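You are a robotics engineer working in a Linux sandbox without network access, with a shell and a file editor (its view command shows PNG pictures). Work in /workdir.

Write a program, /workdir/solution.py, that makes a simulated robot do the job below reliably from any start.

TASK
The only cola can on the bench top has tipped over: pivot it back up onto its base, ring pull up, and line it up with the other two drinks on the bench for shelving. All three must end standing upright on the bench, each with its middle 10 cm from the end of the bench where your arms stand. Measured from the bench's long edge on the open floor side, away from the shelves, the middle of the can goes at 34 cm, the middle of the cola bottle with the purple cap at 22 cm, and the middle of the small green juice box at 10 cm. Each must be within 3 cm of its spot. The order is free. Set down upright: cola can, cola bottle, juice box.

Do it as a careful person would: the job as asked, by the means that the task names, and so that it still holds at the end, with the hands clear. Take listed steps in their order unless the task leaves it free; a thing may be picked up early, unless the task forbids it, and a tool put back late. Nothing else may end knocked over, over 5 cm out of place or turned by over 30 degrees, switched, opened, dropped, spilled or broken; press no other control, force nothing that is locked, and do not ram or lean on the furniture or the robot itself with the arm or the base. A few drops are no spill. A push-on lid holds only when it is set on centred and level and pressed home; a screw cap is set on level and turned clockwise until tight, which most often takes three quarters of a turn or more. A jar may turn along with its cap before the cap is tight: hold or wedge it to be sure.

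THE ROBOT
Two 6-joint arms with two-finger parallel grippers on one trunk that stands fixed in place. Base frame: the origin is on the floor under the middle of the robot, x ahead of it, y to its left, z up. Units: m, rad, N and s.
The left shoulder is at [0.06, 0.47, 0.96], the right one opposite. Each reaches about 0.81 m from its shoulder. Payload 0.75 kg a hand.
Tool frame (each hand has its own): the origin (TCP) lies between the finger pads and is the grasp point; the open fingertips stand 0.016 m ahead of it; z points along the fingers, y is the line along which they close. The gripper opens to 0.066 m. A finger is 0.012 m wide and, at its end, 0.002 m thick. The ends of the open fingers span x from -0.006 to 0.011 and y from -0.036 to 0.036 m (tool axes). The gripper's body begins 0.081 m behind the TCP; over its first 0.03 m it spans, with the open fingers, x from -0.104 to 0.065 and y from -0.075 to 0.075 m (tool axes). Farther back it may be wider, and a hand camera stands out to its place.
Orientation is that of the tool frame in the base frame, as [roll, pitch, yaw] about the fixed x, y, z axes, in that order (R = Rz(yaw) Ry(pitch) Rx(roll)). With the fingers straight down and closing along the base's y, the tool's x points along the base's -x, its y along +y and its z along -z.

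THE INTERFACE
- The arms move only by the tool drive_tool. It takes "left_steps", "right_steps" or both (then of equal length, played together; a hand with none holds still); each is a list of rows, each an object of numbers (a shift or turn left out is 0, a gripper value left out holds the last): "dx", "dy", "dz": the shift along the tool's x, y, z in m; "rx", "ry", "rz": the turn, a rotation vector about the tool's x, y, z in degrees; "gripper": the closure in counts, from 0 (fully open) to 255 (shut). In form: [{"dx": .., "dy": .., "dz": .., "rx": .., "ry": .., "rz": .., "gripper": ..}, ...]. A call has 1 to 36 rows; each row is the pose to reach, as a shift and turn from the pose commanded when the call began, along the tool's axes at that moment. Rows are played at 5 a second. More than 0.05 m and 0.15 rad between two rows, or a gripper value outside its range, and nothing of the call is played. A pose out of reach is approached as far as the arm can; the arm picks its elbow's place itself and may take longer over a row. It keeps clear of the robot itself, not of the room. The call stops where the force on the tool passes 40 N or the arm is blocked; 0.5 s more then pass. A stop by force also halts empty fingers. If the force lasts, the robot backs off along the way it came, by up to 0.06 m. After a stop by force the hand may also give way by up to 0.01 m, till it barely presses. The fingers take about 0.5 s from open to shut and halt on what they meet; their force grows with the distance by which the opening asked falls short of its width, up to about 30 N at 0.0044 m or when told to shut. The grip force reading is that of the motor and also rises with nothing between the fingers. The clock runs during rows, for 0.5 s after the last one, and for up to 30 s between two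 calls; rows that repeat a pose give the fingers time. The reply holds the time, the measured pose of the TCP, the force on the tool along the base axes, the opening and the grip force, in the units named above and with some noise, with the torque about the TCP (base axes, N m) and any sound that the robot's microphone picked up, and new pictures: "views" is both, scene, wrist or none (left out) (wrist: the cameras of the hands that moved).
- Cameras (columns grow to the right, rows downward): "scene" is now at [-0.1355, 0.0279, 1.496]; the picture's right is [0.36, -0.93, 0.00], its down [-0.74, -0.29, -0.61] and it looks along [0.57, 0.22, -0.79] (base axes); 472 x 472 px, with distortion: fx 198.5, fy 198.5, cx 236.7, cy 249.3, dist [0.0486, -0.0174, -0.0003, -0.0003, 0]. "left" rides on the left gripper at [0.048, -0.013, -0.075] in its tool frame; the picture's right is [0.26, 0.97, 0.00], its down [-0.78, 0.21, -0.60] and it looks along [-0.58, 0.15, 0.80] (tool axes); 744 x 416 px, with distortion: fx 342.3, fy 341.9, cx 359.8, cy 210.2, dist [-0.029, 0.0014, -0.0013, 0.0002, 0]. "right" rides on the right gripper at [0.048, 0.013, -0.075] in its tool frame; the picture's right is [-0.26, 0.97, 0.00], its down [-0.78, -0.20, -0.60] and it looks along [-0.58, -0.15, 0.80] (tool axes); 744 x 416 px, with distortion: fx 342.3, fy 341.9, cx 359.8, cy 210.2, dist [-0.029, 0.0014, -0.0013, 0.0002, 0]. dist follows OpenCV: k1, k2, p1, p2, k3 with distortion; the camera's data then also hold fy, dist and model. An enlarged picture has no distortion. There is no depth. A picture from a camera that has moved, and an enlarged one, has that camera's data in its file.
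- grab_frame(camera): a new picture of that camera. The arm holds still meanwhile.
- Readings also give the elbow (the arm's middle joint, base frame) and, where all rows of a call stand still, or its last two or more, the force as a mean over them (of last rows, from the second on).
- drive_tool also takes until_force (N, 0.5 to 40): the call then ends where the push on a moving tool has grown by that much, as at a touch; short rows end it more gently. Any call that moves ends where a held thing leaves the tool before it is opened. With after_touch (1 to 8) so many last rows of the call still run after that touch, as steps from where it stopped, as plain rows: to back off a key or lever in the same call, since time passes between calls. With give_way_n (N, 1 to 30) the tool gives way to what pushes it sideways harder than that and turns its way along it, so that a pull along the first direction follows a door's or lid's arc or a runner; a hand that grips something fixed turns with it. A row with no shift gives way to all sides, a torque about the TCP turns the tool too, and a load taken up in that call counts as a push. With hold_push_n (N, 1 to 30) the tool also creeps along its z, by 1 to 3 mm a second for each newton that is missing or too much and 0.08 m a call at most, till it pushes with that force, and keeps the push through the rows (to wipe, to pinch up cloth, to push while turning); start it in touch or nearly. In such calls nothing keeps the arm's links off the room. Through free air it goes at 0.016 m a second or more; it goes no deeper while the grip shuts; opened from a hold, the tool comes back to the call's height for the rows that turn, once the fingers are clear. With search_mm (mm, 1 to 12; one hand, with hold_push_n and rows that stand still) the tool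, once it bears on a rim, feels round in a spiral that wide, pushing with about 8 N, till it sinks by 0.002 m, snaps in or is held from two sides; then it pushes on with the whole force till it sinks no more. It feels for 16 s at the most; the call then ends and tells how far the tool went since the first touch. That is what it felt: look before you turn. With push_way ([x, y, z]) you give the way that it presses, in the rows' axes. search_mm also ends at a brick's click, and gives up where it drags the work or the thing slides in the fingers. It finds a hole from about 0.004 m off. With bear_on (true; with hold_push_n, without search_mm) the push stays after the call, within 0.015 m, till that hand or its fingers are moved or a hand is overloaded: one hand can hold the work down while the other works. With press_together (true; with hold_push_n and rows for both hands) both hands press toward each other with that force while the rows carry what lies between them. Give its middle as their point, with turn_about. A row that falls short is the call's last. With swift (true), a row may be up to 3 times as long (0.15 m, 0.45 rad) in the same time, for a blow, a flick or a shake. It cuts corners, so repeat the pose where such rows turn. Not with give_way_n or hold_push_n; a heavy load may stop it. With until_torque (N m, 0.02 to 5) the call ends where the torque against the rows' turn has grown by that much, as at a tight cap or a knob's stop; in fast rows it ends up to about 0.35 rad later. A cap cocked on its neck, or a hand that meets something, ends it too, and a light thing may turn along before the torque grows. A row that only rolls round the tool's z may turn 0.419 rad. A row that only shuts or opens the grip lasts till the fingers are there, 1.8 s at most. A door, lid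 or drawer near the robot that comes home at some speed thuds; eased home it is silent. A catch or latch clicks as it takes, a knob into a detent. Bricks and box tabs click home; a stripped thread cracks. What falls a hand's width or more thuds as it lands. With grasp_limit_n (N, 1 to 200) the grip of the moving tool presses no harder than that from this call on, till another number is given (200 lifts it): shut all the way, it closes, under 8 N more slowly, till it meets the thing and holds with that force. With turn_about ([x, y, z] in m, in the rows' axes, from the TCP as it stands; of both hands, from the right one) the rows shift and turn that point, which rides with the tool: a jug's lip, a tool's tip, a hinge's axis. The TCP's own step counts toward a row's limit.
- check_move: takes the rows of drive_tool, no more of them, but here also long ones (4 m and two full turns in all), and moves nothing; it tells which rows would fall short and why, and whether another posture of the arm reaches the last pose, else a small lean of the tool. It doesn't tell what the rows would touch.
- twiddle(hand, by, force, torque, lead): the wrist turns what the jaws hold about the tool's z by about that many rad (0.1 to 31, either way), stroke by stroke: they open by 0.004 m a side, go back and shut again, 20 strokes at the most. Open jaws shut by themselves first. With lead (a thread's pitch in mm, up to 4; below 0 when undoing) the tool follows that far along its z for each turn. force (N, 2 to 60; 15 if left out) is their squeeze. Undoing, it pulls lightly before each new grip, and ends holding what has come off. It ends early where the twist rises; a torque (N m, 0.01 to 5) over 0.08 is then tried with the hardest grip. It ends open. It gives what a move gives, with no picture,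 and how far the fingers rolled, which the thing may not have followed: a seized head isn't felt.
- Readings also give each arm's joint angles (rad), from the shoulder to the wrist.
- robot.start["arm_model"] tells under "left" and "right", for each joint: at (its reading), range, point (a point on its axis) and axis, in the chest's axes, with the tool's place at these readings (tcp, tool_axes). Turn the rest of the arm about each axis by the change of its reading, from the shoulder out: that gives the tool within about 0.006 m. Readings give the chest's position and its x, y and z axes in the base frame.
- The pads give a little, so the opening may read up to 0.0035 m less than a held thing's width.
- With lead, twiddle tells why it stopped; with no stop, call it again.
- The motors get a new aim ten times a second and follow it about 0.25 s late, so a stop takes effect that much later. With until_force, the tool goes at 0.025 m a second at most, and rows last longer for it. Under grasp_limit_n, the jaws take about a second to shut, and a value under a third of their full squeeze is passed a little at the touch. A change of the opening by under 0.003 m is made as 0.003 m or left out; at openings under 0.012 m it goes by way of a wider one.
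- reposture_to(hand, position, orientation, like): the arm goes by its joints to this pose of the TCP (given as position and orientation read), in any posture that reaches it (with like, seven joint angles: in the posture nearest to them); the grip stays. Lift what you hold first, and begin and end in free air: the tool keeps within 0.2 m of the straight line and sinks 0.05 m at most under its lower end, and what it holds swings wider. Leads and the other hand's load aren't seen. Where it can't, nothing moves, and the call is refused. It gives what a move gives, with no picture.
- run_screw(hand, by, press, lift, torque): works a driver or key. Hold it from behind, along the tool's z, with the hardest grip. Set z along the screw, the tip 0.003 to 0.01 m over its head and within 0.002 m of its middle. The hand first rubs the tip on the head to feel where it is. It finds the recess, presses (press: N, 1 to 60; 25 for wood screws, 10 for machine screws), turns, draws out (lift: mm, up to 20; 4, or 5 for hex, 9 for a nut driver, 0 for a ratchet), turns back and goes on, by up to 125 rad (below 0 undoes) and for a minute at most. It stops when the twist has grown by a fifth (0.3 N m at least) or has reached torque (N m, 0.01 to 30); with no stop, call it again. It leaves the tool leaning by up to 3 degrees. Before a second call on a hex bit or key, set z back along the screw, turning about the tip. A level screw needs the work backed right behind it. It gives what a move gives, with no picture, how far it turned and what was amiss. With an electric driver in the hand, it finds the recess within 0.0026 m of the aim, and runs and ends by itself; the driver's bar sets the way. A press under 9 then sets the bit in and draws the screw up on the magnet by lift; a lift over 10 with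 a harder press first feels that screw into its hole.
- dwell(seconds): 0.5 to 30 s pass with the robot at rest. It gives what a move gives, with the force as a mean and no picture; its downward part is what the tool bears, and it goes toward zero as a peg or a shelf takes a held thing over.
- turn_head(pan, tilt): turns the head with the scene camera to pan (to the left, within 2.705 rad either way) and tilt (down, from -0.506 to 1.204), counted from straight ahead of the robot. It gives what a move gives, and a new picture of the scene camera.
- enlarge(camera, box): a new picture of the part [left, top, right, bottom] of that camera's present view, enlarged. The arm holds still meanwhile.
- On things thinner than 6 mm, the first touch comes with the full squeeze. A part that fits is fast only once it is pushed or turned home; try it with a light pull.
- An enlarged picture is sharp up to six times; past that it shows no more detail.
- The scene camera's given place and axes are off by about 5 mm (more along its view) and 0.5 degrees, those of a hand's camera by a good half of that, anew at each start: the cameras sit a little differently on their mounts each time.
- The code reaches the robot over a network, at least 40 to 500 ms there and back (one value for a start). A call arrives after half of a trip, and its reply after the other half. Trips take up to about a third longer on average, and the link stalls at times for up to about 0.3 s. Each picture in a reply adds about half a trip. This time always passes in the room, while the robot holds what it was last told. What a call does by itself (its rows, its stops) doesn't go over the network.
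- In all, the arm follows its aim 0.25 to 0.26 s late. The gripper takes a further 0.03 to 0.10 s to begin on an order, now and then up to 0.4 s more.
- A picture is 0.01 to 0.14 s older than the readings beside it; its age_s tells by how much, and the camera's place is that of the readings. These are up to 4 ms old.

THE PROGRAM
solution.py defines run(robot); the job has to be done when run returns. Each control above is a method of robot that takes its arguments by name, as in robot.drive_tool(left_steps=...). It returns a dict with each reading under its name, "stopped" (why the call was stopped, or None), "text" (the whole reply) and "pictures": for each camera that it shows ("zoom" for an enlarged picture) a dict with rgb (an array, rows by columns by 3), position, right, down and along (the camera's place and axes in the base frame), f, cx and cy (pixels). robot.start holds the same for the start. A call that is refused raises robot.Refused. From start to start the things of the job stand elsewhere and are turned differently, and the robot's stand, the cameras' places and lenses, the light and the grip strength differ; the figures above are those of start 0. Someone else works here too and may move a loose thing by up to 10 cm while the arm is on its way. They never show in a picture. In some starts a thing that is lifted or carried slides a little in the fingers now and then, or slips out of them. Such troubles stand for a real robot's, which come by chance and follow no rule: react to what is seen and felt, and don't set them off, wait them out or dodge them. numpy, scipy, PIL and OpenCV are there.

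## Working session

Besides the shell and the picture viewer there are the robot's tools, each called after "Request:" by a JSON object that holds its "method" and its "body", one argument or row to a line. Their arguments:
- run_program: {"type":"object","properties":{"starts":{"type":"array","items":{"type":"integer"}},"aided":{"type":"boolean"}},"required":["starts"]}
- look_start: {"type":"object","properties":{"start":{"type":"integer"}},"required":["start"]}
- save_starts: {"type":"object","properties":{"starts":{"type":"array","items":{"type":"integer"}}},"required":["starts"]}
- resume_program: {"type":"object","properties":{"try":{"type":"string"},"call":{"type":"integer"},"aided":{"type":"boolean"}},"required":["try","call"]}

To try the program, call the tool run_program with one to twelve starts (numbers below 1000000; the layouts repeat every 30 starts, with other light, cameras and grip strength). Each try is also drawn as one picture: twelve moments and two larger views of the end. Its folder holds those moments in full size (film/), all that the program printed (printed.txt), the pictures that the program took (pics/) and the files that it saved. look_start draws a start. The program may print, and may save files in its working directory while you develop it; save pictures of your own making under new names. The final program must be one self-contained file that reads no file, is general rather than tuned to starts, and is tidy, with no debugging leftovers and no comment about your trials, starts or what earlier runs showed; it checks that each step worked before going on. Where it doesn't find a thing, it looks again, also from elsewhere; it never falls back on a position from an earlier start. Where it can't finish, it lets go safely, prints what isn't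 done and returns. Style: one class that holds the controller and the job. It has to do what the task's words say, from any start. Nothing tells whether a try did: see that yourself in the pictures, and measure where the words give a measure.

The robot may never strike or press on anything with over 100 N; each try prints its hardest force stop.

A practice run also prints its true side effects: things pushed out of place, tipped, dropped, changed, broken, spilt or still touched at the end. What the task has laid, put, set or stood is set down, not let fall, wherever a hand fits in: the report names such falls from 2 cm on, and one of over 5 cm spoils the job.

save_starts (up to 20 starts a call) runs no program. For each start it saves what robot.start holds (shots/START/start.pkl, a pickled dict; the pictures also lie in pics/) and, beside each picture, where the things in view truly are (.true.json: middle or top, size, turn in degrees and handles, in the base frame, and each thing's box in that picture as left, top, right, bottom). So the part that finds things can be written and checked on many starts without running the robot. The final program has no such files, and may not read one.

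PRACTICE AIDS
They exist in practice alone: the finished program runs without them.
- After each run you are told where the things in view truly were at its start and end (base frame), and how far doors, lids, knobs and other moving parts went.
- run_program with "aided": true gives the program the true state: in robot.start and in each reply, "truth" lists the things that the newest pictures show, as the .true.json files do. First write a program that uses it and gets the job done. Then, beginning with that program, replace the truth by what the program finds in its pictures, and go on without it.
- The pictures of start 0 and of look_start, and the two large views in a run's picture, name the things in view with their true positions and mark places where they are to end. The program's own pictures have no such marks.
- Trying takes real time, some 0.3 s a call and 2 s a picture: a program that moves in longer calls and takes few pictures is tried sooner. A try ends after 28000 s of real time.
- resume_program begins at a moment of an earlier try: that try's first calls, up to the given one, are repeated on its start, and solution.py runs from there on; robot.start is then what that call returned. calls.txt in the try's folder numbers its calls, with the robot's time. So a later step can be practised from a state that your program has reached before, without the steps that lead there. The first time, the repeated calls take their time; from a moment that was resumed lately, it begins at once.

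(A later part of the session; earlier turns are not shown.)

```bash
cd /workdir && cat p_vision.py
```

```text
    # ---------------------------------------------------------------- pictures

    @staticmethod
    def project(view, points):
        offset = np.asarray(points) - view["position"]
        depth = np.maximum(offset @ view["along"], 1e-3)
        x, y = offset @ view["right"] / depth, offset @ view["down"] / depth
        k1, k2, p1, p2, k3 = view.get("dist", np.zeros(5))
        r2 = np.minimum(x * x + y * y, 3.0)
        gain = 1 + r2 * (k1 + r2 * (k2 + r2 * k3))
        u = x * gain + 2 * p1 * x * y + p2 * (r2 + 2 * x * x)
        v = y * gain + p1 * (r2 + 2 * y * y) + 2 * p2 * x * y
        return np.stack([view["cx"] + view["f"] * u, view["cy"] + view.get("fy", view["f"]) * v], -1)

    @staticmethod
    def ray(view, pixel):
        """The line of sight through a pixel, scaled to unit depth (for lenses of low distortion)."""
        return (view["along"] + view["right"] * (pixel[0] - view["cx"]) / view["f"]
                + view["down"] * (pixel[1] - view["cy"]) / view.get("fy", view["f"]))

    def at_height(self, view, pixel, height):
        ray = self.ray(view, pixel)
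        return view["position"] + ray * (height - view["position"][2]) / min(ray[2], -1e-3)

    @staticmethod
    def develop(picture):
        """Adds white-balanced feature pictures and masks of the drinks' colours."""
        image = cv2.GaussianBlur(picture["rgb"].astype(np.float32), (0, 0), 0.9)
        some = image[::4, ::4].reshape(-1, 3)
        low, high = some.min(1), some.max(1)
        neutral = some[(low > 0.7 * high) & (low >= np.percentile(low, 60))]
        grey = np.maximum(np.median(neutral if len(neutral) else some, axis=0), 1)
        red, green, blue = np.moveaxis(image / grey, 2, 0)
        level = (red + green + blue) / 3 + 0.15
        features = np.dstack([
            np.clip(2.2 * (blue - green - 0.5 * np.abs(red - green - 0.25 * (blue - green))) / level, 0, 1),
            np.clip(2.2 * (red - blue) / level, 0, 1),
            np.clip(4.0 * (green - np.maximum(red, blue)) / level, 0, 1),
            -np.sqrt(np.minimum(red, green))]).astype(np.float32)
        masks = {PURPLE: features[..., 0] > 0.42, GREEN: features[..., 2] > 0.35}
        return dict(picture, features=features, masks=masks, blue=blue)

    def facing(self, view, mesh, place, axes):
        """Pixels of a mesh's corners, and its faces' paints with those turned away cleared."""
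        rings, paints = mesh
        pixels = self.project(view, place + rings @ axes.T)
        beside = np.roll(pixels, -1, 1)
        a, b = beside[1:] - pixels[:-1], pixels[1:] - beside[:-1]
        return pixels, np.where(a[..., 0] * b[..., 1] < a[..., 1] * b[..., 0], paints, CLEAR)

    def render(self, view, meshes, place, axes):
        canvas = np.zeros(view["rgb"].shape[:2], np.uint8)
        for mesh in meshes:
            pixels, shown = self.facing(view, mesh, place, axes)
            pixels = np.round(np.clip(pixels, -5e3, 5e3) * 16).astype(np.int32)
            beside = np.roll(pixels, -1, 1)
            quads = np.stack([pixels[:-1], beside[:-1], beside[1:], pixels[1:]], 2)
            for quad, paint in zip(quads[shown != CLEAR], shown[shown != CLEAR]):
                cv2.fillConvexPoly(canvas, quad, int(paint), shift=4)
        return canvas

    def edges(self, view, meshes, place, axes):
        """Points along the model's visible paint borders, their normals and the expected contrast."""
        lines = []
        for mesh in meshes:
            rings, shown = mesh[0], self.facing(view, mesh, place, axes)[1]
            padded = np.pad(shown, ((1, 1), (0, 0)))
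            for start, end, left, right in ((rings, np.roll(rings, -1, 1), padded[1:], padded[:-1]),
                                            (rings[:-1], rings[1:], np.roll(shown, 1, 1), shown)):
                lines.append(np.concatenate([start, end, LOOKS[left] - LOOKS[right]], 2)[left != right])
        start, end, contrast = np.split(np.concatenate(lines), [3, 6], 1)
        along = self.project(view, place + end @ axes.T) - self.project(view, place + start @ axes.T)
        length = np.linalg.norm(along, axis=1) + 1e-6
        total = np.cumsum(length)
        marks = np.arange(1.0, total[-1], max(2.0, total[-1] / 500))
        line = np.searchsorted(total, marks)
        points = end[line] + (start - end)[line] * ((total[line] - marks) / length[line])[:, None]
        normals = (along[:, ::-1] * [1, -1] / length[:, None])[line]
        pixels = np.round(self.project(view, place + points @ axes.T)).astype(int)
        keep = ((pixels > 3) & (pixels < np.array(view["rgb"].shape[1::-1]) - 4)).all(1)
        if "hidden" in view:
            keep[keep] = ~view["hidden"][pixels[keep, 1], pixels[keep, 0]]
        return points[keep], normals[keep], contrast[line][keep]

    def fit_edges(self, view, meshes, place, axes, anchor, spread, widths):
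        """Shifts a model and turns it about its anchor till its borders lie on the picture's edges.

        spread is the doubt in the six figures of the given pose, widths are the search widths
        in pixels, one for each round. Returns the pose and the share of the borders seen.
        """
        centre, change, support = place + axes @ anchor, np.zeros(6), 0.0
        stiffness = np.diag(1 / np.square(spread))

        def posed(six):
            turned = turn(six[3:]) @ axes
            return centre + six[:3] - turned @ anchor, turned

        def pixels_of(six, points):
            origin, turned = posed(six)
            return self.project(view, origin + points @ turned.T)

        for width in widths:
            points, normals, contrast = self.edges(view, meshes, *posed(change))
            if len(points) < 12:
                return place, axes, 0.0
            pixels = pixels_of(change, points)
            steps = np.arange(-np.ceil(2.5 * width) - 0.5, np.ceil(2.5 * width) + 1)
            grid = (pixels[:, None] + normals[:, None] * steps[:, None]).astype(np.float32)
            across = cv2.remap(view["features"], grid, None, cv2.INTER_LINEAR,
                               borderMode=cv2.BORDER_REPLICATE)
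            rise = np.maximum(np.einsum("nsc,nc->ns", np.diff(across, axis=1), contrast), 0)
            offsets = steps[1:] - 0.5
            pull = rise ** 2 * np.exp(-0.5 * (offsets / width) ** 2) + 1e-12
            strength = pull.sum(1)
            miss = pull @ offsets / strength
            seen = strength / (strength + 0.01) / (1 + (miss / width) ** 2)
            slopes = np.stack([((pixels_of(change + nudge, points) - pixels) * normals).sum(1)
                               for nudge in 1e-5 * np.eye(6)], 1) / 1e-5
            weighted = slopes.T * seen / (2 * width) ** 2
            change += np.linalg.solve(weighted @ slopes + stiffness, weighted @ miss - stiffness @ change)
            support = np.average(seen, weights=np.square(contrast).sum(1))
        return *posed(change), support

    def match_colour(self, view, name, place, axes, reach):
        """Slides the drink's coloured patch over the picture.

        Returns the best shift in pixels, its score and the share of the patch that has the colour.
        """
        drink = DRINKS[name]
        patch = (self.render(view, drink.meshes, place, axes) == drink.paint).astype(np.uint8)
        x, y, width, height = cv2.boundingRect(patch)
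        if width == 0:
            return np.zeros(2), 0.0, 0.0
        gain = view["masks"][drink.paint].astype(np.float32) - 0.3
        if "hidden" in view:
            gain[view["hidden"]] = 0
        window = np.pad(gain, reach)[y:y + height + 2 * reach, x:x + width + 2 * reach]
        scores = cv2.matchTemplate(window, patch[y:y + height, x:x + width].astype(np.float32), cv2.TM_CCORR)
        _, score, _, where = cv2.minMaxLoc(scores)
        return np.array(where, float) - reach, score, score / patch.sum() + 0.3

    # ---------------------------------------------------------------- finding things

    @staticmethod
    def resting_poses(name):
        """Axes, and the height of the base's middle, for the ways a drink can rest on the bench."""
        headings = [turn(UP * angle) for angle in np.radians(np.arange(0, 360, 15))]
        tipped = turn([0, np.pi / 2, 0])
        if name != BOX:
            return [(np.eye(3), 0.0)] + [(h @ tipped, DRINKS[name].radius) for h in headings]
        _, half_length, half_width, _ = CARTON_PROFILE[1]
        return ([(h, 0.0) for h in headings[:12]] + [(h @ tipped, half_length) for h in headings]
                + [(h @ tipped @ turn(UP * np.pi / 2), half_width) for h in headings])

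    @staticmethod
    def thing(name, place, axes, **more):
        drink = DRINKS[name]
        return SimpleNamespace(name=name, place=place, axes=axes, upright=axes[2, 2] > 0.7,
                               middle=place + axes[:, 2] * drink.height / 2,
                               grip=place + axes[:, 2] * drink.grip_height, **more)

    def guesses(self, view, name, pixel):
        """The resting poses that could make the coloured patch round a pixel, best first."""
        drink = DRINKS[name]
        anchor = UP * drink.height / 2
        found = []
        for axes, height in self.resting_poses(name):
            level = BENCH_Z + height + (axes @ anchor)[2]
            middle = self.at_height(view, pixel, level)
            reach = int(0.5 * drink.height * view["f"] / np.linalg.norm(middle - view["position"])) + 1
            shift, score, cover = self.match_colour(view, name, middle - axes @ anchor, axes, reach)
            place = self.at_height(view, pixel + shift, level) - axes @ anchor
            found.append(self.thing(name, place, axes, score=score, cover=cover))
        return sorted(found, key=lambda guess: -guess.score)

    def fit_resting(self, view, guess):
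        """Refines a resting pose in a picture of the scene camera."""
        drink = DRINKS[guess.name]
        scale = view["f"] / np.linalg.norm(guess.middle - view["position"])
        widths = np.maximum(scale * np.geomspace(0.004, 0.0008, 10), 1.2)
        place, axes, support = self.fit_edges(view, drink.meshes, guess.place, guess.axes,
                                              UP * drink.height / 2, [0.02, 0.02, 1e-4, 1e-4, 1e-4, 0.3], widths)
        _, score, cover = self.match_colour(view, guess.name, place, axes, 0)
        return self.thing(guess.name, place, axes, score=score * support, cover=cover, support=support)

    def fit_near(self, view, thing, reach):
        """Finds a drink in a hand's picture, within reach (m) of where it is expected."""
        drink = DRINKS[thing.name]
        depth = max((thing.grip - view["position"]) @ view["along"], 0.05)
        shift, _, _ = self.match_colour(view, thing.name, thing.place, thing.axes, int(reach * view["f"] / depth))
        moved = (view["right"] * shift[0] + view["down"] * shift[1]) * depth / view["f"]
        widths = np.maximum(view["f"] / depth * np.geomspace(0.004, 0.0004, 16), 1.5)
        fits = [self.fit_edges(view, drink.meshes, thing.place + offset, thing.axes, UP * drink.grip_height,
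                               [0.01, 0.01, 0.01, 0.05, 0.05, 0.12], widths)
                for offset in (moved, 0 * moved, moved + 0.008 * view["along"], moved - 0.008 * view["along"])]
        place, axes, support = max(fits, key=lambda fit: fit[2])
        _, _, cover = self.match_colour(view, thing.name, place, axes, 0)
        return self.thing(thing.name, place, axes, cover=cover, support=support)

    def fit_fingers(self, view, position, axes):
        """How far the open fingers lie from where the camera's data put them, in tool axes."""
        tips = self.project(view, [position + axes @ mesh[0][-1, 0] for mesh in FINGERS])
        hidden = np.ones(view["rgb"].shape[:2], np.uint8)
        for u, v in tips:
            cv2.circle(hidden, (int(u), int(v)), int(0.22 * view["f"]), 0, -1)
        fits = [self.fit_edges(dict(view, hidden=hidden > 0), FINGERS, position + axes[:, 0] * offset, axes,
                               np.zeros(3), [0.01] * 3 + [1e-4] * 3, np.geomspace(14, 1.5, 12))
                for offset in (-0.005, 0.0, 0.005)]
        place, _, support = max(fits, key=lambda fit: fit[2])
        return axes.T @ (place - position), support
```

```bash
cd /workdir && cat p_motion.py e5.py vt.py base.py mont.py
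```

```text
    # ---------------------------------------------------------------- the arms

    def call(self, control, **arguments):
        reply = getattr(self.robot, control)(**arguments)
        if "left_position" in reply:
            self.reading = reply
        return reply

    def pose(self, hand):
        return (np.array(self.reading[hand + "_position"]),
                Rotation.from_euler("xyz", self.reading[hand + "_orientation"]).as_matrix())

    def joints(self, hand):
        return np.array(self.reading[hand + "_joint angles"])[JOINTS]

    def forward(self, hand, joints):
        """The tool's pose, the Jacobian and the joints' places at these joint angles."""
        arm = self.arms[hand]
        turned, shift = np.eye(3), self.chest
        axles, places = [], []
        for index, angle in zip(JOINTS, joints):
            axle, point = np.array(arm["axis"][index]), np.array(arm["point"][index])
            axles.append(turned @ axle)
            places.append(shift + turned @ point)
            turned = turned @ turn(axle * (angle - arm["at"][index]))
            shift = places[-1] - turned @ point
        position = shift + turned @ arm["tcp"]
        jacobian = np.c_[np.cross(axles, position - places), axles].T
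        return position, turned @ np.transpose(arm["tool_axes"]), jacobian, places

    def inverse(self, hand, position, axes, joints):
        """Joint angles for a pose, near the given ones, and whether they reach it with room to spare."""
        low, high = np.array(self.arms[hand]["range"])[JOINTS].T
        for _ in range(25):
            at, turned, jacobian, _ = self.forward(hand, joints)
            error = np.r_[position - at, turn_vector(axes @ turned.T)]
            if np.abs(error).max() < 3e-4:
                return joints, True
            step = np.linalg.solve(jacobian.T @ jacobian + 1e-4 * np.eye(6), jacobian.T @ error)
            joints = np.clip(joints + step * min(1, 0.3 / np.abs(step).max()), low + JOINT_SPARE, high - 0.05)
        return joints, False

    @staticmethod
    def between(poses, step, angle):
        """The poses along a path, without its first, at most step (m) and angle (rad) apart."""
        for (start, start_axes), (end, end_axes) in zip(poses, poses[1:]):
            twist = turn_vector(end_axes @ start_axes.T)
            count = int(np.ceil(max(np.linalg.norm(end - start) / step, np.linalg.norm(twist) / angle, 1)))
            for share in np.arange(1, count + 1) / count:
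                yield start + share * (end - start), turn(share * twist) @ start_axes

    def drive(self, hand, path, speed=0.12, **options):
        """Moves the tool through a list of poses.

        The joints trail their aim by their friction, so each is led by that much along its way.
        """
        def led(position, axes, joints, lead):
            twist = self.forward(hand, joints)[2] @ lead
            return position + twist[:3], turn(twist[3:]) @ axes, lead

        joints, lead = self.inverse(hand, *self.pose(hand), self.joints(hand))[0], self.lead[hand]
        aims = [led(*self.pose(hand), joints, lead)]
        for position, axes in self.between([self.pose(hand), *path], speed / ROW_RATE, 0.08):
            before, joints = joints, self.inverse(hand, position, axes, joints)[0]
            lead = np.clip(lead + 4 * (joints - before), -FRICTION_LEAD, FRICTION_LEAD)
            aims.append(led(position, axes, joints, lead))
        for first in range(0, len(aims) - 1, MAX_ROWS):
            origin, origin_axes, _ = aims[first]
            rows = []
            for position, axes, self.lead[hand] in aims[first + 1:first + 1 + MAX_ROWS]:
                row = np.r_[origin_axes.T @ (position - origin), np.degrees(turn_vector(origin_axes.T @ axes))]
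                rows.append(dict(zip(("dx", "dy", "dz", "rx", "ry", "rz"), row.tolist())))
            stopped = self.call("drive_tool", **{hand + "_steps": rows}, **options)["stopped"]
            if stopped:
                raise RuntimeError(f"the {hand} arm stopped: {stopped}")

    def settle(self, hand, position, axes, within, speed=0.06):
        """Moves the tool to a pose and corrects till it reads within that distance of it."""
        for _ in range(6):
            self.drive(hand, [(position, axes)], speed)
            miss = np.linalg.norm(self.pose(hand)[0] - position)
            if miss < within:
                return
            if miss > 0.025:
                break
        if miss > within + 0.004:
            raise RuntimeError(f"the {hand} hand did not get to its place")

    def grip(self, hand, closure, force):
        self.call("drive_tool", **{hand + "_steps": [{"gripper": closure}] * 2}, grasp_limit_n=force)
        return self.reading[hand + "_opening"]

JOINTS=[0,1,3,4,5,6];JOINT_SPARE=np.array([.05,.05,.45,.05,.05,.05]);ROW_RATE=5;MAX_ROWS=36
FRICTION_LEAD=np.array([0.003,0.015,0.010,0.003,0.004,0.003])
def hand_axes(h,l): return turn(UP*h)@turn([0,-l,0])@np.diag([-1.,1,-1])
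def run(robot):
    s=V(); s.robot=robot;s.reading=robot.start;s.arms=robot.start['arm_model'];s.chest=np.array(robot.start['chest position']);s.lead={'left':np.zeros(6),'right':np.zeros(6)}
    f=open('out.txt','w'); rng=np.random.default_rng(0)
    for h,b,R in(('left',np.array([.38,.36,.95]),hand_axes(-.78,0)),('right',np.array([.6,-.22,1.1]),hand_axes(.4,1.2))):
        s.drive(h,[(s.pose(h)[0]*[1,1,0]+[0,0,1.1],s.pose(h)[1]),(b,R)])
        seq=[[0,0,0],[0,0,.015],[.05,0,.015],[-.03,0,.015],[-.03,0,0],[0,0,0],[0,.03,0],[0,0,0]]+list(np.cumsum(rng.normal(0,.003,(5,3)),0))
        for d in seq:
            out=[]
            for k in range(4):
                s.drive(h,[(b+d,R)],0.06); e=(s.pose(h)[0]-b-d)*1e3; out.append(' '.join('%4.1f'%x for x in e))
                if np.linalg.norm(e)<1.2: break
            print(h,np.round(np.array(d)*1e3),' | '.join(out),file=f)
import pickle,glob,sys,time,json
import numpy as np,cv2
np.set_printoptions(precision=2,suppress=True,linewidth=200)
exec(open('p_head.py').read()+'class V:\n'+open('p_vision.py').read())
v=V()
def pose(r,h): return np.array(r[h+'_position']),Rotation.from_euler('xyz',r[h+'_orientation']).as_matrix()
def draw(view,meshes,place,axes,sc=1,box=None,gain=1.5):
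    im=np.clip(view['rgb'][:,:,::-1]*gain,0,255).astype(np.uint8)
    P=v.edges(view,meshes,place,axes)[0]; q=v.project(view,place+P@axes.T)
    if box is not None:
        c=(q.min(0)+q.max(0))/2 if len(q) else np.array([236,200]); s=(q.max(0)-q.min(0)).max()*1.15+10 if len(q) else 400
        sc=box/s; M=np.array([[sc,0,box/2-sc*c[0]],[0,sc,box/2-sc*c[1]]]); im=cv2.warpAffine(im,M,(box,box),flags=cv2.INTER_CUBIC); q=q*sc+M[:,2]
    for a in q: cv2.circle(im,(int(a[0]*16),int(a[1]*16)),12,(0,0,255),-1,cv2.LINE_AA,4)
    return im
def sheet(ims,cols,out='v/a.png'):
    h=max(i.shape[0] for i in ims); w=max(i.shape[1] for i in ims)
    M=np.zeros((-(-len(ims)//cols)*h,cols*w,3),np.uint8)
    for k,i in enumerate(ims): M[k//cols*h:k//cols*h+i.shape[0],k%cols*w:k%cols*w+i.shape[1]]=i
    cv2.imwrite(out,M)
def truth(rep):
    t=rep.get('truth',[])
    if isinstance(t,dict): t=t['things']
    return {a['name']:a for a in t}
def true_thing(T,n):
    t=T[n]; ax=turn(UP*np.radians(t['yaw']))
    if t['tilt']>45: ax=turn(UP*np.radians(t['yaw']+90))@turn([0,np.pi/2,0])
    return v.thing(n,np.array(t['centre'])-ax[:,2]*t['size'][2]/2,ax)
import numpy as np, cv2, pickle, time
from scipy.spatial.transform import Rotation as Rot

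def rz(a): return Rot.from_euler('z',a).as_matrix()
def rv(v): return Rot.from_rotvec(v).as_matrix()
DOWN=np.diag([-1.,1,-1])
np.set_printoptions(precision=4,suppress=True,linewidth=200)
class Dev:
    def __init__(s,robot):
        s.r=robot; s.last=robot.start; s.log=[('start',robot.start)]
    def note(s,tag,rep):
        if 'left_position' in rep: s.last=rep
        s.log.append((tag,rep)); return rep
    def save(s): pickle.dump(s.log,open('log.pkl','wb'))
    def pose(s,h):
        return np.array(s.last[h+'_position']),Rot.from_euler('xyz',s.last[h+'_orientation']).as_matrix()
    def rows(s,h,way,grip=None,step=0.03,turn=0.12,hold=0):
        p0,R0=s.pose(h); rows=[]; pa,Ra=p0,R0
        for p,R in way:
            p=np.asarray(p,float); w=Rot.from_matrix(Ra.T@R).as_rotvec()
            n=max(1,int(np.ceil(max(np.linalg.norm(p-pa)/step,np.linalg.norm(w)/turn))))
            for k in range(1,n+1):
                d=R0.T@(pa+(p-pa)*k/n-p0); t=np.degrees(Rot.from_matrix(R0.T@Ra@rv(w*k/n)).as_rotvec())
                row=dict(zip(('dx','dy','dz','rx','ry','rz'),map(float,[*d,*t])))
                if grip is not None: row['gripper']=grip
                rows.append(row)
            pa,Ra=p,R
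        return rows+[rows[-1]]*hold
    def go(s,h,p,R=None,grip=None,step=0.03,turn=0.12,hold=0,tag='go',**kw):
        if R is None: R=s.pose(h)[1]
        return s.path(h,[(p,R)],grip,step,turn,hold,tag,**kw)
    def path(s,h,way,grip=None,step=0.03,turn=0.12,hold=0,tag='go',**kw):
        rep=s.note(tag,s.r.drive_tool(**{h+'_steps':s.rows(h,way,grip,step,turn,hold)},**kw))
        p,R=way[-1]; q,Q=s.pose(h)
        print(len(s.log)-1,tag,h,'t',rep['time_s'],'at',q,'err',(q-p)*1000,np.degrees(Rot.from_matrix(Q@R.T).as_rotvec()).round(1),'F',rep[h+'_contact_force'],'open',rep[h+'_opening'],rep[h+'_finger_force'],rep['stopped'])
        return rep
    def grip(s,h,g,n=1,**kw):
        rep=s.note('grip',s.r.drive_tool(**{h+'_steps':[{'gripper':g}]*n},**kw))
        print(len(s.log)-1,'grip',h,g,'t',rep['time_s'],rep[h+'_position'],'F',rep[h+'_contact_force'],'open',rep[h+'_opening'],rep[h+'_finger_force'],rep['stopped'])
        return rep
    def frame(s,c): return s.note('frame '+c,s.r.grab_frame(camera=c))
    def zoom(s,c,box): return s.note('zoom '+c,s.r.enlarge(camera=c,box=[int(b) for b in box]))
    def zoom_at(s,P,half=40):
        pic=[r['pictures']['scene'] for t,r in s.log if 'scene' in r.get('pictures',{})][-1]
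        u,v=proj(pic,P)[0]
        return s.zoom('scene',[u-half,v-half,u+half,v+half])
def proj(pic,P):
    P=np.atleast_2d(P)-pic['position']; z=P@pic['along']; x=P@pic['right']/z; y=P@pic['down']/z
    k1,k2,p1,p2,k3=pic.get('dist',np.zeros(5)); r2=x*x+y*y; g=1+r2*(k1+r2*(k2+r2*k3))
    return np.c_[pic['cx']+pic['f']*(x*g+2*p1*x*y+p2*(r2+2*x*x)),pic['cy']+pic.get('fy',pic['f'])*(y*g+p1*(r2+2*y*y)+2*p2*x*y)]
def truth(rep):
    t=rep['truth']
    if isinstance(t,dict): t=t['things']
    return {a['name']:a for a in t}
import sys,cv2,numpy as np
out=sys.argv[1]; cols=int(sys.argv[2]); sc=float(sys.argv[3]); fs=sys.argv[4:]
ims=[cv2.imread(f) for f in fs]
ims=[cv2.resize(i,None,fx=sc,fy=sc,interpolation=cv2.INTER_CUBIC if sc>1 else cv2.INTER_AREA) for i in ims]
h=max(i.shape[0] for i in ims); w=max(i.shape[1] for i in ims)
rows=(len(ims)+cols-1)//cols
M=np.zeros((rows*h,cols*w,3),np.uint8)
for k,i in enumerate(ims):
    M[(k//cols)*h:(k//cols)*h+i.shape[0],(k%cols)*w:(k%cols)*w+i.shape[1]]=i
    cv2.putText(M,'/'.join(fs[k].split('/')[-3:]).replace('pics/',''),((k%cols)*w+3,(k//cols)*h+12),0,0.4,(0,255,255),1)
cv2.imwrite(out,M)
```

```bash
cd /workdir && cat e3.py e4.py; cat tab.py; python tab.py | head -50; python -c "
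import pickle,json
s=pickle.load(open('shots/0/start.pkl','rb'))
print(s.keys()); print(json.dumps(s['arm_model']))"
```

```text
def run(robot):
    d=Dev(robot); out=[]
    try:
        h='left'; m=robot.start['arm_model'][h]
        pc,_=d.pose(h); Rc=DOWN.copy()
        def mv(p,R,step=0.02,hold=0):
            nonlocal pc,Rc
            p=np.array(p,float);w=Rot.from_matrix(Rc.T@R).as_rotvec()
            n=max(1,int(np.ceil(max(np.linalg.norm(p-pc)/step,np.linalg.norm(w)/0.1))))
            rows=[dict(zip(('dx','dy','dz','rx','ry','rz'),map(float,[*(Rc.T@(p-pc)*k/n),*np.degrees(w*k/n)]))) for k in range(1,n+1)]
            r=d.note('mv',robot.drive_tool(left_steps=rows+[rows[-1]]*hold)); pc,Rc=p,R
            out.append((pc,Rc,r))
        out.append((pc,Rc,robot.start))
        mv(pc,Rc)
        b=np.array([0.40,0.33,1.0]); mv(b,DOWN)
        for k in range(3): out.append((pc,Rc,robot.dwell(seconds=1.5)))
        for ax in (2,0,1):
            e=np.eye(3)[ax]
            for s in (0.05,0,):
                mv(b+e*s,DOWN); out.append((pc,Rc,robot.dwell(seconds=1)));out.append((pc,Rc,robot.dwell(seconds=3)))
        for k in list(range(1,9))+list(range(7,-2,-1)): mv(b+[0,0,0.004*k],DOWN)
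        for w in ([0,0,.3],[.2,0,0],[0,.2,0]):
            mv(b,rv(w)@DOWN); mv(b,DOWN)
    finally: pickle.dump((m,[(a,b,{k:v for k,v in r.items() if k!='pictures'}) for a,b,r in out]),open('id.pkl','wb'))
def hand(az,pitch): return rz(az)@rv([0,-pitch,0])@DOWN
def run(robot):
    d=Dev(robot)
    try:
        T=truth(robot.start)
        d.go('right',d.pose('right')[0]*[1,1,0]+[0,0,1.1],DOWN)
        d.go('right',[0.33,-0.25,1.12],hand(0.6,0.3))
        d.go('left',[0.33,0.38,1.12],hand(-0.3,0.3))
        r=d.note('head',robot.turn_head(pan=0.22,tilt=0.85)); T.update(truth(r))
        d.zoom_at([0.5,0.2,0.85],115)
        d.zoom_at(T['cola can']['centre'],30)
        d.zoom_at(T['cola bottle']['centre'],40)
        d.zoom_at(T['juice box']['centre'],25)
        for h,n,pitch,sh in (('left','bottle cap',1.25,0.47),('right','lid',0.9,-0.47)):
            c=np.array(T[n]['centre']); az=np.arctan2(c[1]-sh,c[0]-0.06); R=hand(az,pitch); f=np.array([np.cos(az),np.sin(az),0])
            home=d.pose(h)
            d.go(h,c*[1,1,0]-f*0.12+[0,0,1.12],R,views='wrist')
            for back,up in ((0.08,0.02),(0.04,0.01),(0.008,0.004)):
                d.go(h,c-f*back+[0,0,up],R,step=0.015)
                d.go(h,c-f*back+[0,0,up],R,views='wrist',tag='look')
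            d.zoom_at(c,35)
            d.go(h,c*[1,1,0]-f*0.12+[0,0,1.12],R)
            d.go(h,*home)
    finally: d.save()
import json,pickle,numpy as np,glob
for s in range(40):
    d=pickle.load(open(f'shots/{s}/start.pkl','rb'))
    T={}
    for c in ['left','right','scene']:
        for t in json.load(open(f'shots/{s}/pics/000_{c}.true.json'))['things']: T[t['name']]=t
    b=T.get('restocking bench')
    print(s,'bench',b['top'],b['size'],b['yaw'],'head',d['head pan, tilt'],'L',d['left_position'],'R',d['right_position'],'cam',d['pictures']['scene']['position'],d['pictures']['scene']['f'],d['pictures']['scene']['rgb'].shape,d['pictures']['left']['f'],d['pictures']['left']['rgb'].shape)
    for n,t in T.items():
        if n not in('restocking bench','lid','bottle cap'): print('     ',n,t.get('centre'),t.get('size'),t.get('yaw'),t.get('tilt'), '' if 'size' in t else t)
0 bench [1.17, 0.245, 0.8] [0.7, 1.72] 90.0 head [0.374, 0.916] L [0.3423, 0.2418, 1.0899] R [0.347, -0.0681, 1.0172] cam [-0.1355  0.0279  1.496 ] 198.5 (472, 472, 3) 342.3 (416, 744, 3)
      cola can [0.403, 0.364, 0.833] [0.066, 0.066, 0.115] 45.0 90 
      cola bottle [0.607, 0.072, 0.913] [0.065, 0.065, 0.226] -23.0 0 
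      juice box [0.426, -0.087, 0.859] [0.048, 0.038, 0.118] 35.0 0 
1 bench [1.22, 0.245, 0.8] [0.7, 1.72] 90.0 head [0.424, 0.867] L [0.3074, 0.2836, 1.1146] R [0.3518, -0.0405, 1.0168] cam [-0.1344  0.0328  1.4998] 204.7 (472, 472, 3) 342.3 (416, 744, 3)
      cola can [0.453, 0.364, 0.833] [0.066, 0.066, 0.115] 45.0 90 
      cola bottle [0.652, 0.137, 0.913] [0.065, 0.065, 0.226] 96.0 0 
      juice box [0.539, -0.07, 0.859] [0.048, 0.038, 0.118] -123.0 0 
2 bench [1.22, 0.245, 0.8] [0.7, 1.72] 90.0 head [0.262, 0.817] L [0.3826, 0.2958, 1.0719] R [0.2856, -0.0533, 1.0763] cam [-0.1275  0.0213  1.504 ] 193.0 (472, 472, 3) 342.3 (416, 744, 3)
      cola can [0.453, 0.365, 0.833] [0.066, 0.066, 0.115] 45.0 90 
      cola bottle [0.678, 0.092, 0.913] [0.065, 0.065, 0.226] -14.0 0 
      juice box [0.524, -0.081, 0.859] [0.048, 0.038, 0.118] -30.0 0 
3 bench [1.17, 0.245, 0.8] [0.7, 1.72] 90.0 head [0.407, 0.902] L [0.3285, 0.2597, 1.0939] R [0.3488, -0.0586, 1.0176] cam [-0.1357  0.0307  1.4971] 208.5 (472, 472, 3) 342.3 (416, 744, 3)
      cola can [0.403, 0.364, 0.833] [0.066, 0.066, 0.115] 45.0 90 
      cola bottle [0.564, 0.162, 0.913] [0.065, 0.065, 0.226] -24.0 0 
      juice box [0.51, -0.034, 0.859] [0.048, 0.038, 0.118] 131.0 0 
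4 bench [1.17, 0.295, 0.8] [0.7, 1.72] 90.0 head [0.456, 0.77] L [0.393, 0.3514, 1.1075] R [0.3544, -0.0128, 1.017] cam [-0.131   0.0373  1.5079] 248.2 (472, 472, 3) 342.3 (416, 744, 3)
      cola can [0.403, 0.414, 0.833] [0.066, 0.066, 0.115] 45.0 90 
      cola bottle [0.562, 0.21, 0.913] [0.065, 0.065, 0.226] -1.0 0 
      juice box [0.527, -0.018, 0.859] [0.048, 0.038, 0.118] -137.0 0 
      left bench drawer [0.632, 0.091, 0.681] None None None {'name': 'left bench drawer', 'centre': [0.632, 0.091, 0.681], 'handles': [[0.632, -0.091, 0.7]], 'moves': 'slides', 'axis': [0.0, -1.0, 0.0], 'now': 0.0, 'shut_open': [0.0, 0.38], 'box': [321, 272, 355, 350]}
5 bench [1.17, 0.245, 0.8] [0.7, 1.72] 90.0 head [0.271, 0.93] L [0.4027, 0.31, 1.0667] R [0.3536, -0.0131, 1.0164] cam [-0.1339  0.0204  1.4949] 210.1 (472, 472, 3) 342.3 (416, 744, 3)
      cola can [0.403, 0.364, 0.833] [0.066, 0.066, 0.115] 45.0 90 
      cola bottle [0.594, 0.168, 0.913] [0.065, 0.065, 0.226] -16.0 0 
      juice box [0.512, -0.038, 0.859] [0.048, 0.038, 0.118] -170.0 0 
      left bench drawer [0.632, 0.041, 0.681] None None None {'name': 'left bench drawer', 'centre': [0.632, 0.041, 0.681], 'handles': [[0.632, -0.141, 0.7]], 'moves': 'slides', 'axis': [0.0, -1.0, 0.0], 'now': 0.0, 'shut_open': [0.0, 0.38], 'box': [308, 223, 311, 244]}
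6 bench [1.17, 0.245, 0.8] [0.7, 1.72] 90.0 head [0.405, 0.714] L [0.3167, 0.3117, 1.0794] R [0.289, -0.0263, 1.0716] cam [-0.1269  0.0343  1.5127] 222.9 (472, 472, 3) 342.3 (416, 744, 3)
      cola can [0.403, 0.364, 0.833] [0.066, 0.066, 0.115] 45.0 90 
      cola bottle [0.626, 0.099, 0.913] [0.065, 0.065, 0.226] -88.0 0 
      juice box [0.464, -0.042, 0.859] [0.048, 0.038, 0.118] 73.0 0 
7 bench [1.22, 0.245, 0.8] [0.7, 1.72] 90.0 head [0.281, 0.742] L [0.3482, 0.3045, 1.1213] R [0.2876, -0.0365, 1.0501] cam [-0.1246  0.0239  1.5102] 237.4 (472, 472, 3) 342.3 (416, 744, 3)
      cola can [0.453, 0.364, 0.833] [0.066, 0.066, 0.115] 45.0 90 
      cola bottle [0.671, 0.068, 0.913] [0.065, 0.065, 0.226] -68.0 0 
      juice box [0.605, -0.046, 0.859] [0.048, 0.038, 0.118] -53.0 0 
8 bench [1.17, 0.195, 0.8] [0.7, 1.72] 90.0 head [0.316, 0.855] L [0.3454, 0.2367, 1.0943] R [0.2843, -0.0582, 1.0481] cam [-0.1307  0.0249  1.5008] 195.0 (472, 472, 3) 342.3 (416, 744, 3)
      cola can [0.403, 0.314, 0.833] [0.066, 0.066, 0.115] 45.0 90 
      cola bottle [0.581, 0.028, 0.913] [0.065, 0.065, 0.226] -15.0 0 
      juice box [0.532, -0.102, 0.859] [0.048, 0.038, 0.118] 133.0 0 
9 bench [1.17, 0.245, 0.8] [0.7, 1.72] 90.0 head [0.464, 0.853] L [0.3222, 0.2667, 1.0949] R [0.3538, -0.0151, 1.0161] cam [-0.1351  0.036   1.501 ] 231.5 (472, 472, 3) 342.3 (416, 744, 3)
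      cola can [0.403, 0.364, 0.833] [0.066, 0.066, 0.115] 45.0 90 
      cola bottle [0.527, 0.188, 0.913] [0.065, 0.065, 0.226] -32.0 0 
      juice box [0.474, -0.026, 0.859] [0.048, 0.038, 0.118] 91.0 0 
      left bench drawer [0.632, 0.041, 0.681] None None None {'name': 'left bench drawer', 'centre': [0.632, 0.041, 0.681], 'handles': [[0.632, -0.141, 0.7]], 'moves': 'slides', 'axis': [0.0, -1.0, 0.0], 'now': 0.0, 'shut_open': [0.0, 0.38], 'box': [350, 255, 357, 278]}
10 bench [1.22, 0.295, 0.8] [0.7, 1.72] 90.0 head [0.339, 0.829] L [0.3821, 0.412, 1.0555] R [0.3512, -0.0444, 1.0165] cam [-0.13    0.0271  1.5029] 245.0 (472, 472, 3) 342.3 (416, 744, 3)
      cola can [0.453, 0.414, 0.833] [0.066, 0.066, 0.115] 45.0 90 
      cola bottle [0.585, 0.153, 0.913] [0.065, 0.065, 0.226] -101.0 0 
      juice box [0.517, -0.03, 0.859] [0.048, 0.038, 0.118] -138.0 0 
      ring pull [0.413, 0.455, 0.834] None None None {'name': 'ring pull', 'centre': [0.413, 0.455, 0.834], 'handles': [[0.412, 0.452, 0.816]], 'moves': 'turns', 'axis': [0.7, 0.7, -0.15], 'pivot': [0.414, 0.454, 0.833], 'now': -0.0, 'shut_open': [0.0, 100.0]}
11 bench [1.17, 0.245, 0.8] [0.7, 1.72] 90.0 head [0.45, 0.846] L [0.3831, 0.2941, 1.0753] R [0.2897, -0.0039, 1.0175] cam [-0.1343  0.0352  1.5016] 248.9 (472, 472, 3) 342.3 (416, 744, 3)
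      cola can [0.403, 0.364, 0.833] [0.066, 0.066, 0.115] 45.0 90 
dict_keys(['stopped', 'text', 'time_s', 'left_position', 'left_orientation', 'left_contact_force', 'left_ft_torque', 'left_opening', 'left_finger_force', 'left_joint angles', 'left_elbow', 'right_position', 'right_orientation', 'right_contact_force', 'right_ft_torque', 'right_opening', 'right_finger_force', 'right_joint angles', 'right_elbow', 'chest position', 'chest axes', 'head pan, tilt', 'pictures', 'arm_model'])
{"left": {"at": [0.6812, 0.02635, 0.0, 1.43955, -0.0014, 1.68965, 0.67963], "range": [[-3.05433, 3.05433], [-1.81514, 1.22173], [0.0, 0.0], [0.03491, 3.10669], [-3.05433, 3.05433], [-1.8326, 2.19911], [-3.05433, 3.05433]], "point": [[0.06, 0.47, -0.0481], [0.06, 0.47, 0.0], [0.06, 0.47, 0.0], [0.1124, 0.4275, 0.2983], [0.2669, 0.3023, 0.3193], [0.3442, 0.2397, 0.3298], [0.3431, 0.2407, 0.225]], "axis": [[0.0, 0.0, -1.0], [0.6297, 0.7769, 0.0], [0.0, 0.0, 0.0], [0.6297, 0.7769, 0.0], [-0.7726, 0.6262, -0.1047], [0.6296, 0.777, 0.0014], [0.0099, -0.0098, 0.9999]], "slides": [false, false, false, false, false, false, false], "tcp": [0.3423, 0.2416, 0.13], "tool_axes": [[-1.0, 0.0005, 0.0091], [0.0006, 1.0, 0.0098], [-0.0091, 0.0098, -0.9999]]}, "right": {"at": [0.95068, 0.50702, 0.0, 0.98506, 0.00035, 1.66557, 0.94789], "range": [[-3.05433, 3.05433], [-1.81514, 1.22173], [0.0, 0.0], [0.03491, 3.10669], [-3.05433, 3.05433], [-1.8326, 2.19911], [-3.05433, 3.05433]], "point": [[0.06, -0.47, -0.048], [0.06, -0.47, 0.0], [0.06, -0.47, 0.0], [0.1749, -0.3091, 0.2333], [0.2908, -0.1468, 0.2491], [0.3487, -0.0657, 0.257], [0.3477, -0.0671, 0.1522]], "axis": [[0.0, 0.0, 1.0], [-0.8138, 0.5812, 0.0], [0.0, 0.0, 0.0], [-0.8138, 0.5812, 0.0], [0.5794, 0.8113, 0.0787], [-0.8138, 0.5811, 0.0003], [-0.0095,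 -0.0128, -0.9999]], "slides": [false, false, false, false, false, false, false], "tcp": [0.3469, -0.0683, 0.0572], "tool_axes": [[-1.0, -0.002, 0.0088], [-0.0021, 0.9999, -0.0128], [-0.0087, -0.0128, -0.9999]]}}Traceback (most recent call last):
  File "/workdir/tab.py", line 10, in <module>
    if n not in('restocking bench','lid','bottle cap'): print('     ',n,t.get('centre'),t.get('size'),t.get('yaw'),t.get('tilt'), '' if 'size' in t else t)
                                                        ~~~~~^^^^^^^^^^^^^^^^^^^^^^^^^^^^^^^^^^^^^^^^^^^^^^^^^^^^^^^^^^^^^^^^^^^^^^^^^^^^^^^^^^^^^^^^^^^^^^
BrokenPipeError: [Errno 32] Broken pipe
```

View /workdir/start0/pics/000_scene.png

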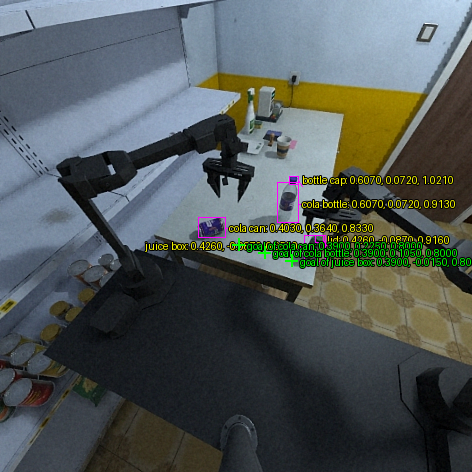

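```bash
cd /workdir && ls runs runs/005_start0 runs/007_start7 runs/007_start7/pics runs/007_start7/film; cat t5.py; cat t4.py
```

```text
runs:
002_start1
004_start0
005_start0
006_start0
006_start7
007_start12
007_start21
007_start3
007_start7
007_start8
008_start0
008_start12

runs/005_start0:
calls.txt
film
film.png
log.pkl
pics
printed.txt
solution.py

runs/007_start7:
calls.txt
film
film.png
log.pkl
pics
printed.txt
solution.py

runs/007_start7/film:
00_0s.png
01_6s.png
02_6s.png
03_12s.png
04_17s.png
05_17s.png
06_24s.png
07_24s.png
08_30s.png
09_35s.png
10_35s.png
11_37s.png

runs/007_start7/pics:
000_left.json
000_left.png
000_right.json
000_right.png
000_scene.json
000_scene.png
004_scene.json
004_scene.png
005_zoom.json
005_zoom.png
006_zoom.json
006_zoom.png
007_zoom.json
007_zoom.png
008_zoom.json
008_zoom.png
009_left.json
009_left.png
012_left.json
012_left.png
014_left.json
014_left.png
016_left.json
016_left.png
018_zoom.json
018_zoom.png
021_right.json
021_right.png
024_right.json
024_right.png
027_right.json
027_right.png
029_right.json
029_right.png
030_zoom.json
030_zoom.png
exec(open('vt.py').read())
log=pickle.load(open(f'runs/004_start0/log.pkl','rb'));th=true_thing(truth(log[0][1]),CAN)
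w=v.develop(log[2][1]['pictures']['zoom'])
sh=v.match_colour(w,CAN,th.place,th.axes,60)[0]
f=v.fit_resting(w,v.thing(CAN,th.place+v.at_height(w,v.project(w,th.middle)+sh,th.middle[2])-th.middle,th.axes))
u=th.axes[:,2]; e=w['position']-f.middle; s=unit(np.cross(e,u)); t=np.cross(u,s); print(np.degrees(np.arcsin(unit(e)@u)))
H,Y=np.meshgrid(np.arange(-6,122,1/12)/1000,np.arange(-36,36,1/12)/1000)
g=v.project(w,f.place+H[...,None]*u+Y[...,None]*s).astype(np.float32)
im=cv2.remap(w['rgb'][:,:,::-1],g,None,cv2.INTER_CUBIC)
A=np.linspace(-.1,.1,60)[:,None,None]
g=v.project(w,f.place+H[:60,:,None]*u+0.033*(np.cos(A)*t+np.sin(A)*s)).astype(np.float32)
im2=cv2.remap(w['rgb'][:,:,::-1],g,None,cv2.INTER_CUBIC)
im=np.clip(np.vstack([im[:220],im2,im[-220:]])*1.4,0,255).astype(np.uint8)
for h in range(-5,121,5):
    x=(h+6)*12; cv2.putText(im,str(h),(x+2,200),0,.45,(0,255,255),1); cv2.line(im,(x,205),(x,245),(0,255,0),1)
    for r in(33,30,27,24):
        for y in((36-r)*12,500-(36-r)*12): cv2.circle(im,(x,y),1,(0,0,255),-1)
cv2.imwrite('v/a.png',im)
exec(open('vt.py').read())
ims=[]
for run in('004_start0','005_start0'):
  log=pickle.load(open(f'runs/{run}/log.pkl','rb'))
  off,sup=v.fit_fingers(v.develop(log[0][1]['pictures']['left']),*pose(log[0][1],'left')); print(off*1000,sup)
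  for k,(tag,r) in enumerate(log):
    if 'left' in r.get('pictures',{}):
        P,R=pose(r,'left'); w=v.develop(r['pictures']['left']); w['position']=w['position']-R@off
        t=truth(r)[CAN]; ax=turn(UP*np.radians(135))@turn([0,np.radians(t['tilt'])*(-1 if k==31 else 1),0]); th=v.thing(CAN,np.array(t['centre'])-ax[:,2]*.0575,ax)
        f=v.fit_near(w,th,0.015)
        print(k,tag,t['tilt'],r['left_opening'],'err',(f.grip-th.grip)*1000,'top in tool',R.T@(f.place+f.axes[:,2]*.115-P)*1000,np.degrees(turn_vector(f.axes@th.axes.T)),round(f.cover,2),round(f.support,2))
        if run[2]=='5' and k in(6,20,23,25,29) or run[2]=='4' and k in(8,10): ims.append(draw(w,DRINKS[CAN].meshes,f.place,f.axes,box=400))
sheet(ims,4)
```

```bash
cd /workdir && python mont.py v/a.png 3 1 runs/007_start7/pics/004_scene.png runs/007_start{7,3,8,12,21}/pics/005_zoom.png; python tab.py | grep -v drawer | grep -v ring | awk '/bench \[/{printf "\n%s %s %s", $1,$3,$4} /cola bottle/{printf " B %s %s",$3,$4} /juice/{printf " J %s %s %s",$3,$4,$9}' | head -32
```

```text
0 [1.17, 0.245, B [0.607, 0.072, J [0.426, -0.087, 35.0
1 [1.22, 0.245, B [0.652, 0.137, J [0.539, -0.07, -123.0
2 [1.22, 0.245, B [0.678, 0.092, J [0.524, -0.081, -30.0
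3 [1.17, 0.245, B [0.564, 0.162, J [0.51, -0.034, 131.0
4 [1.17, 0.295, B [0.562, 0.21, J [0.527, -0.018, -137.0
5 [1.17, 0.245, B [0.594, 0.168, J [0.512, -0.038, -170.0
6 [1.17, 0.245, B [0.626, 0.099, J [0.464, -0.042, 73.0
7 [1.22, 0.245, B [0.671, 0.068, J [0.605, -0.046, -53.0
8 [1.17, 0.195, B [0.581, 0.028, J [0.532, -0.102, 133.0
9 [1.17, 0.245, B [0.527, 0.188, J [0.474, -0.026, 91.0
10 [1.22, 0.295, B [0.585, 0.153, J [0.517, -0.03, -138.0
11 [1.17, 0.245, B [0.576, 0.13, J [0.477, 0.033, 113.0
12 [1.17, 0.195, B [0.602, 0.062, J [0.552, -0.144, 86.0
13 [1.17, 0.245, B [0.549, 0.121, J [0.498, -0.095, 104.0
14 [1.17, 0.245, B [0.638, 0.1, J [0.562, -0.064, -77.0
15 [1.17, 0.195, B [0.596, 0.015, J [0.51, -0.139, -177.0
16 [1.17, 0.295, B [0.585, 0.152, J [0.548, -0.044, -90.0
17 [1.17, 0.245, B [0.63, 0.179, J [0.468, 0.015, -36.0
18 [1.17, 0.245, B [0.563, 0.147, J [0.495, -0.067, 80.0
19 [1.17, 0.195, B [0.636, 0.039, J [0.544, -0.097, -33.0
20 [1.17, 0.245, B [0.583, 0.083, J [0.505, -0.059, 53.0
21 [1.17, 0.245, B [0.596, 0.171, J [0.504, -0.028, 171.0
22 [1.22, 0.195, B [0.663, 0.094, J [0.517, -0.081, 89.0
23 [1.17, 0.245, B [0.528, 0.163, J [0.486, -0.066, 164.0
24 [1.17, 0.295, B [0.616, 0.186, J [0.55, -0.046, -129.0
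25 [1.17, 0.245, B [0.589, 0.102, J [0.482, -0.032, -43.0
26 [1.17, 0.245, B [0.605, 0.067, J [0.439, -0.08, 93.0
27 [1.17, 0.245, B [0.546, 0.084, J [0.45, -0.097, 68.0
28 [1.17, 0.195, B [0.56, 0.026, J [0.53, -0.129, 31.0
29 [1.17, 0.245, B [0.593, 0.106, J [0.472, -0.025, -114.0
30 [1.17, 0.245, B [0.607, 0.072, J [0.426, -0.087, 35.0[ WARN:0@0.038] global loadsave.cpp:275 findDecoder imread_('runs/007_start12/pics/005_zoom.png'): can't open/read file: check file path/integrity
Traceback (most recent call last):
  File "/workdir/mont.py", line 4, in <module>
    ims=[cv2.resize(i,None,fx=sc,fy=sc,interpolation=cv2.INTER_CUBIC if sc>1 else cv2.INTER_AREA) for i in ims]
         ~~~~~~~~~~^^^^^^^^^^^^^^^^^^^^^^^^^^^^^^^^^^^^^^^^^^^^^^^^^^^^^^^^^^^^^^^^^^^^^^^^^^^^^^
cv2.error: OpenCV(4.12.0) /io/opencv/modules/imgproc/src/resize.cpp:4208: error: (-215:Assertion failed) !ssize.empty() in function 'resize'
```

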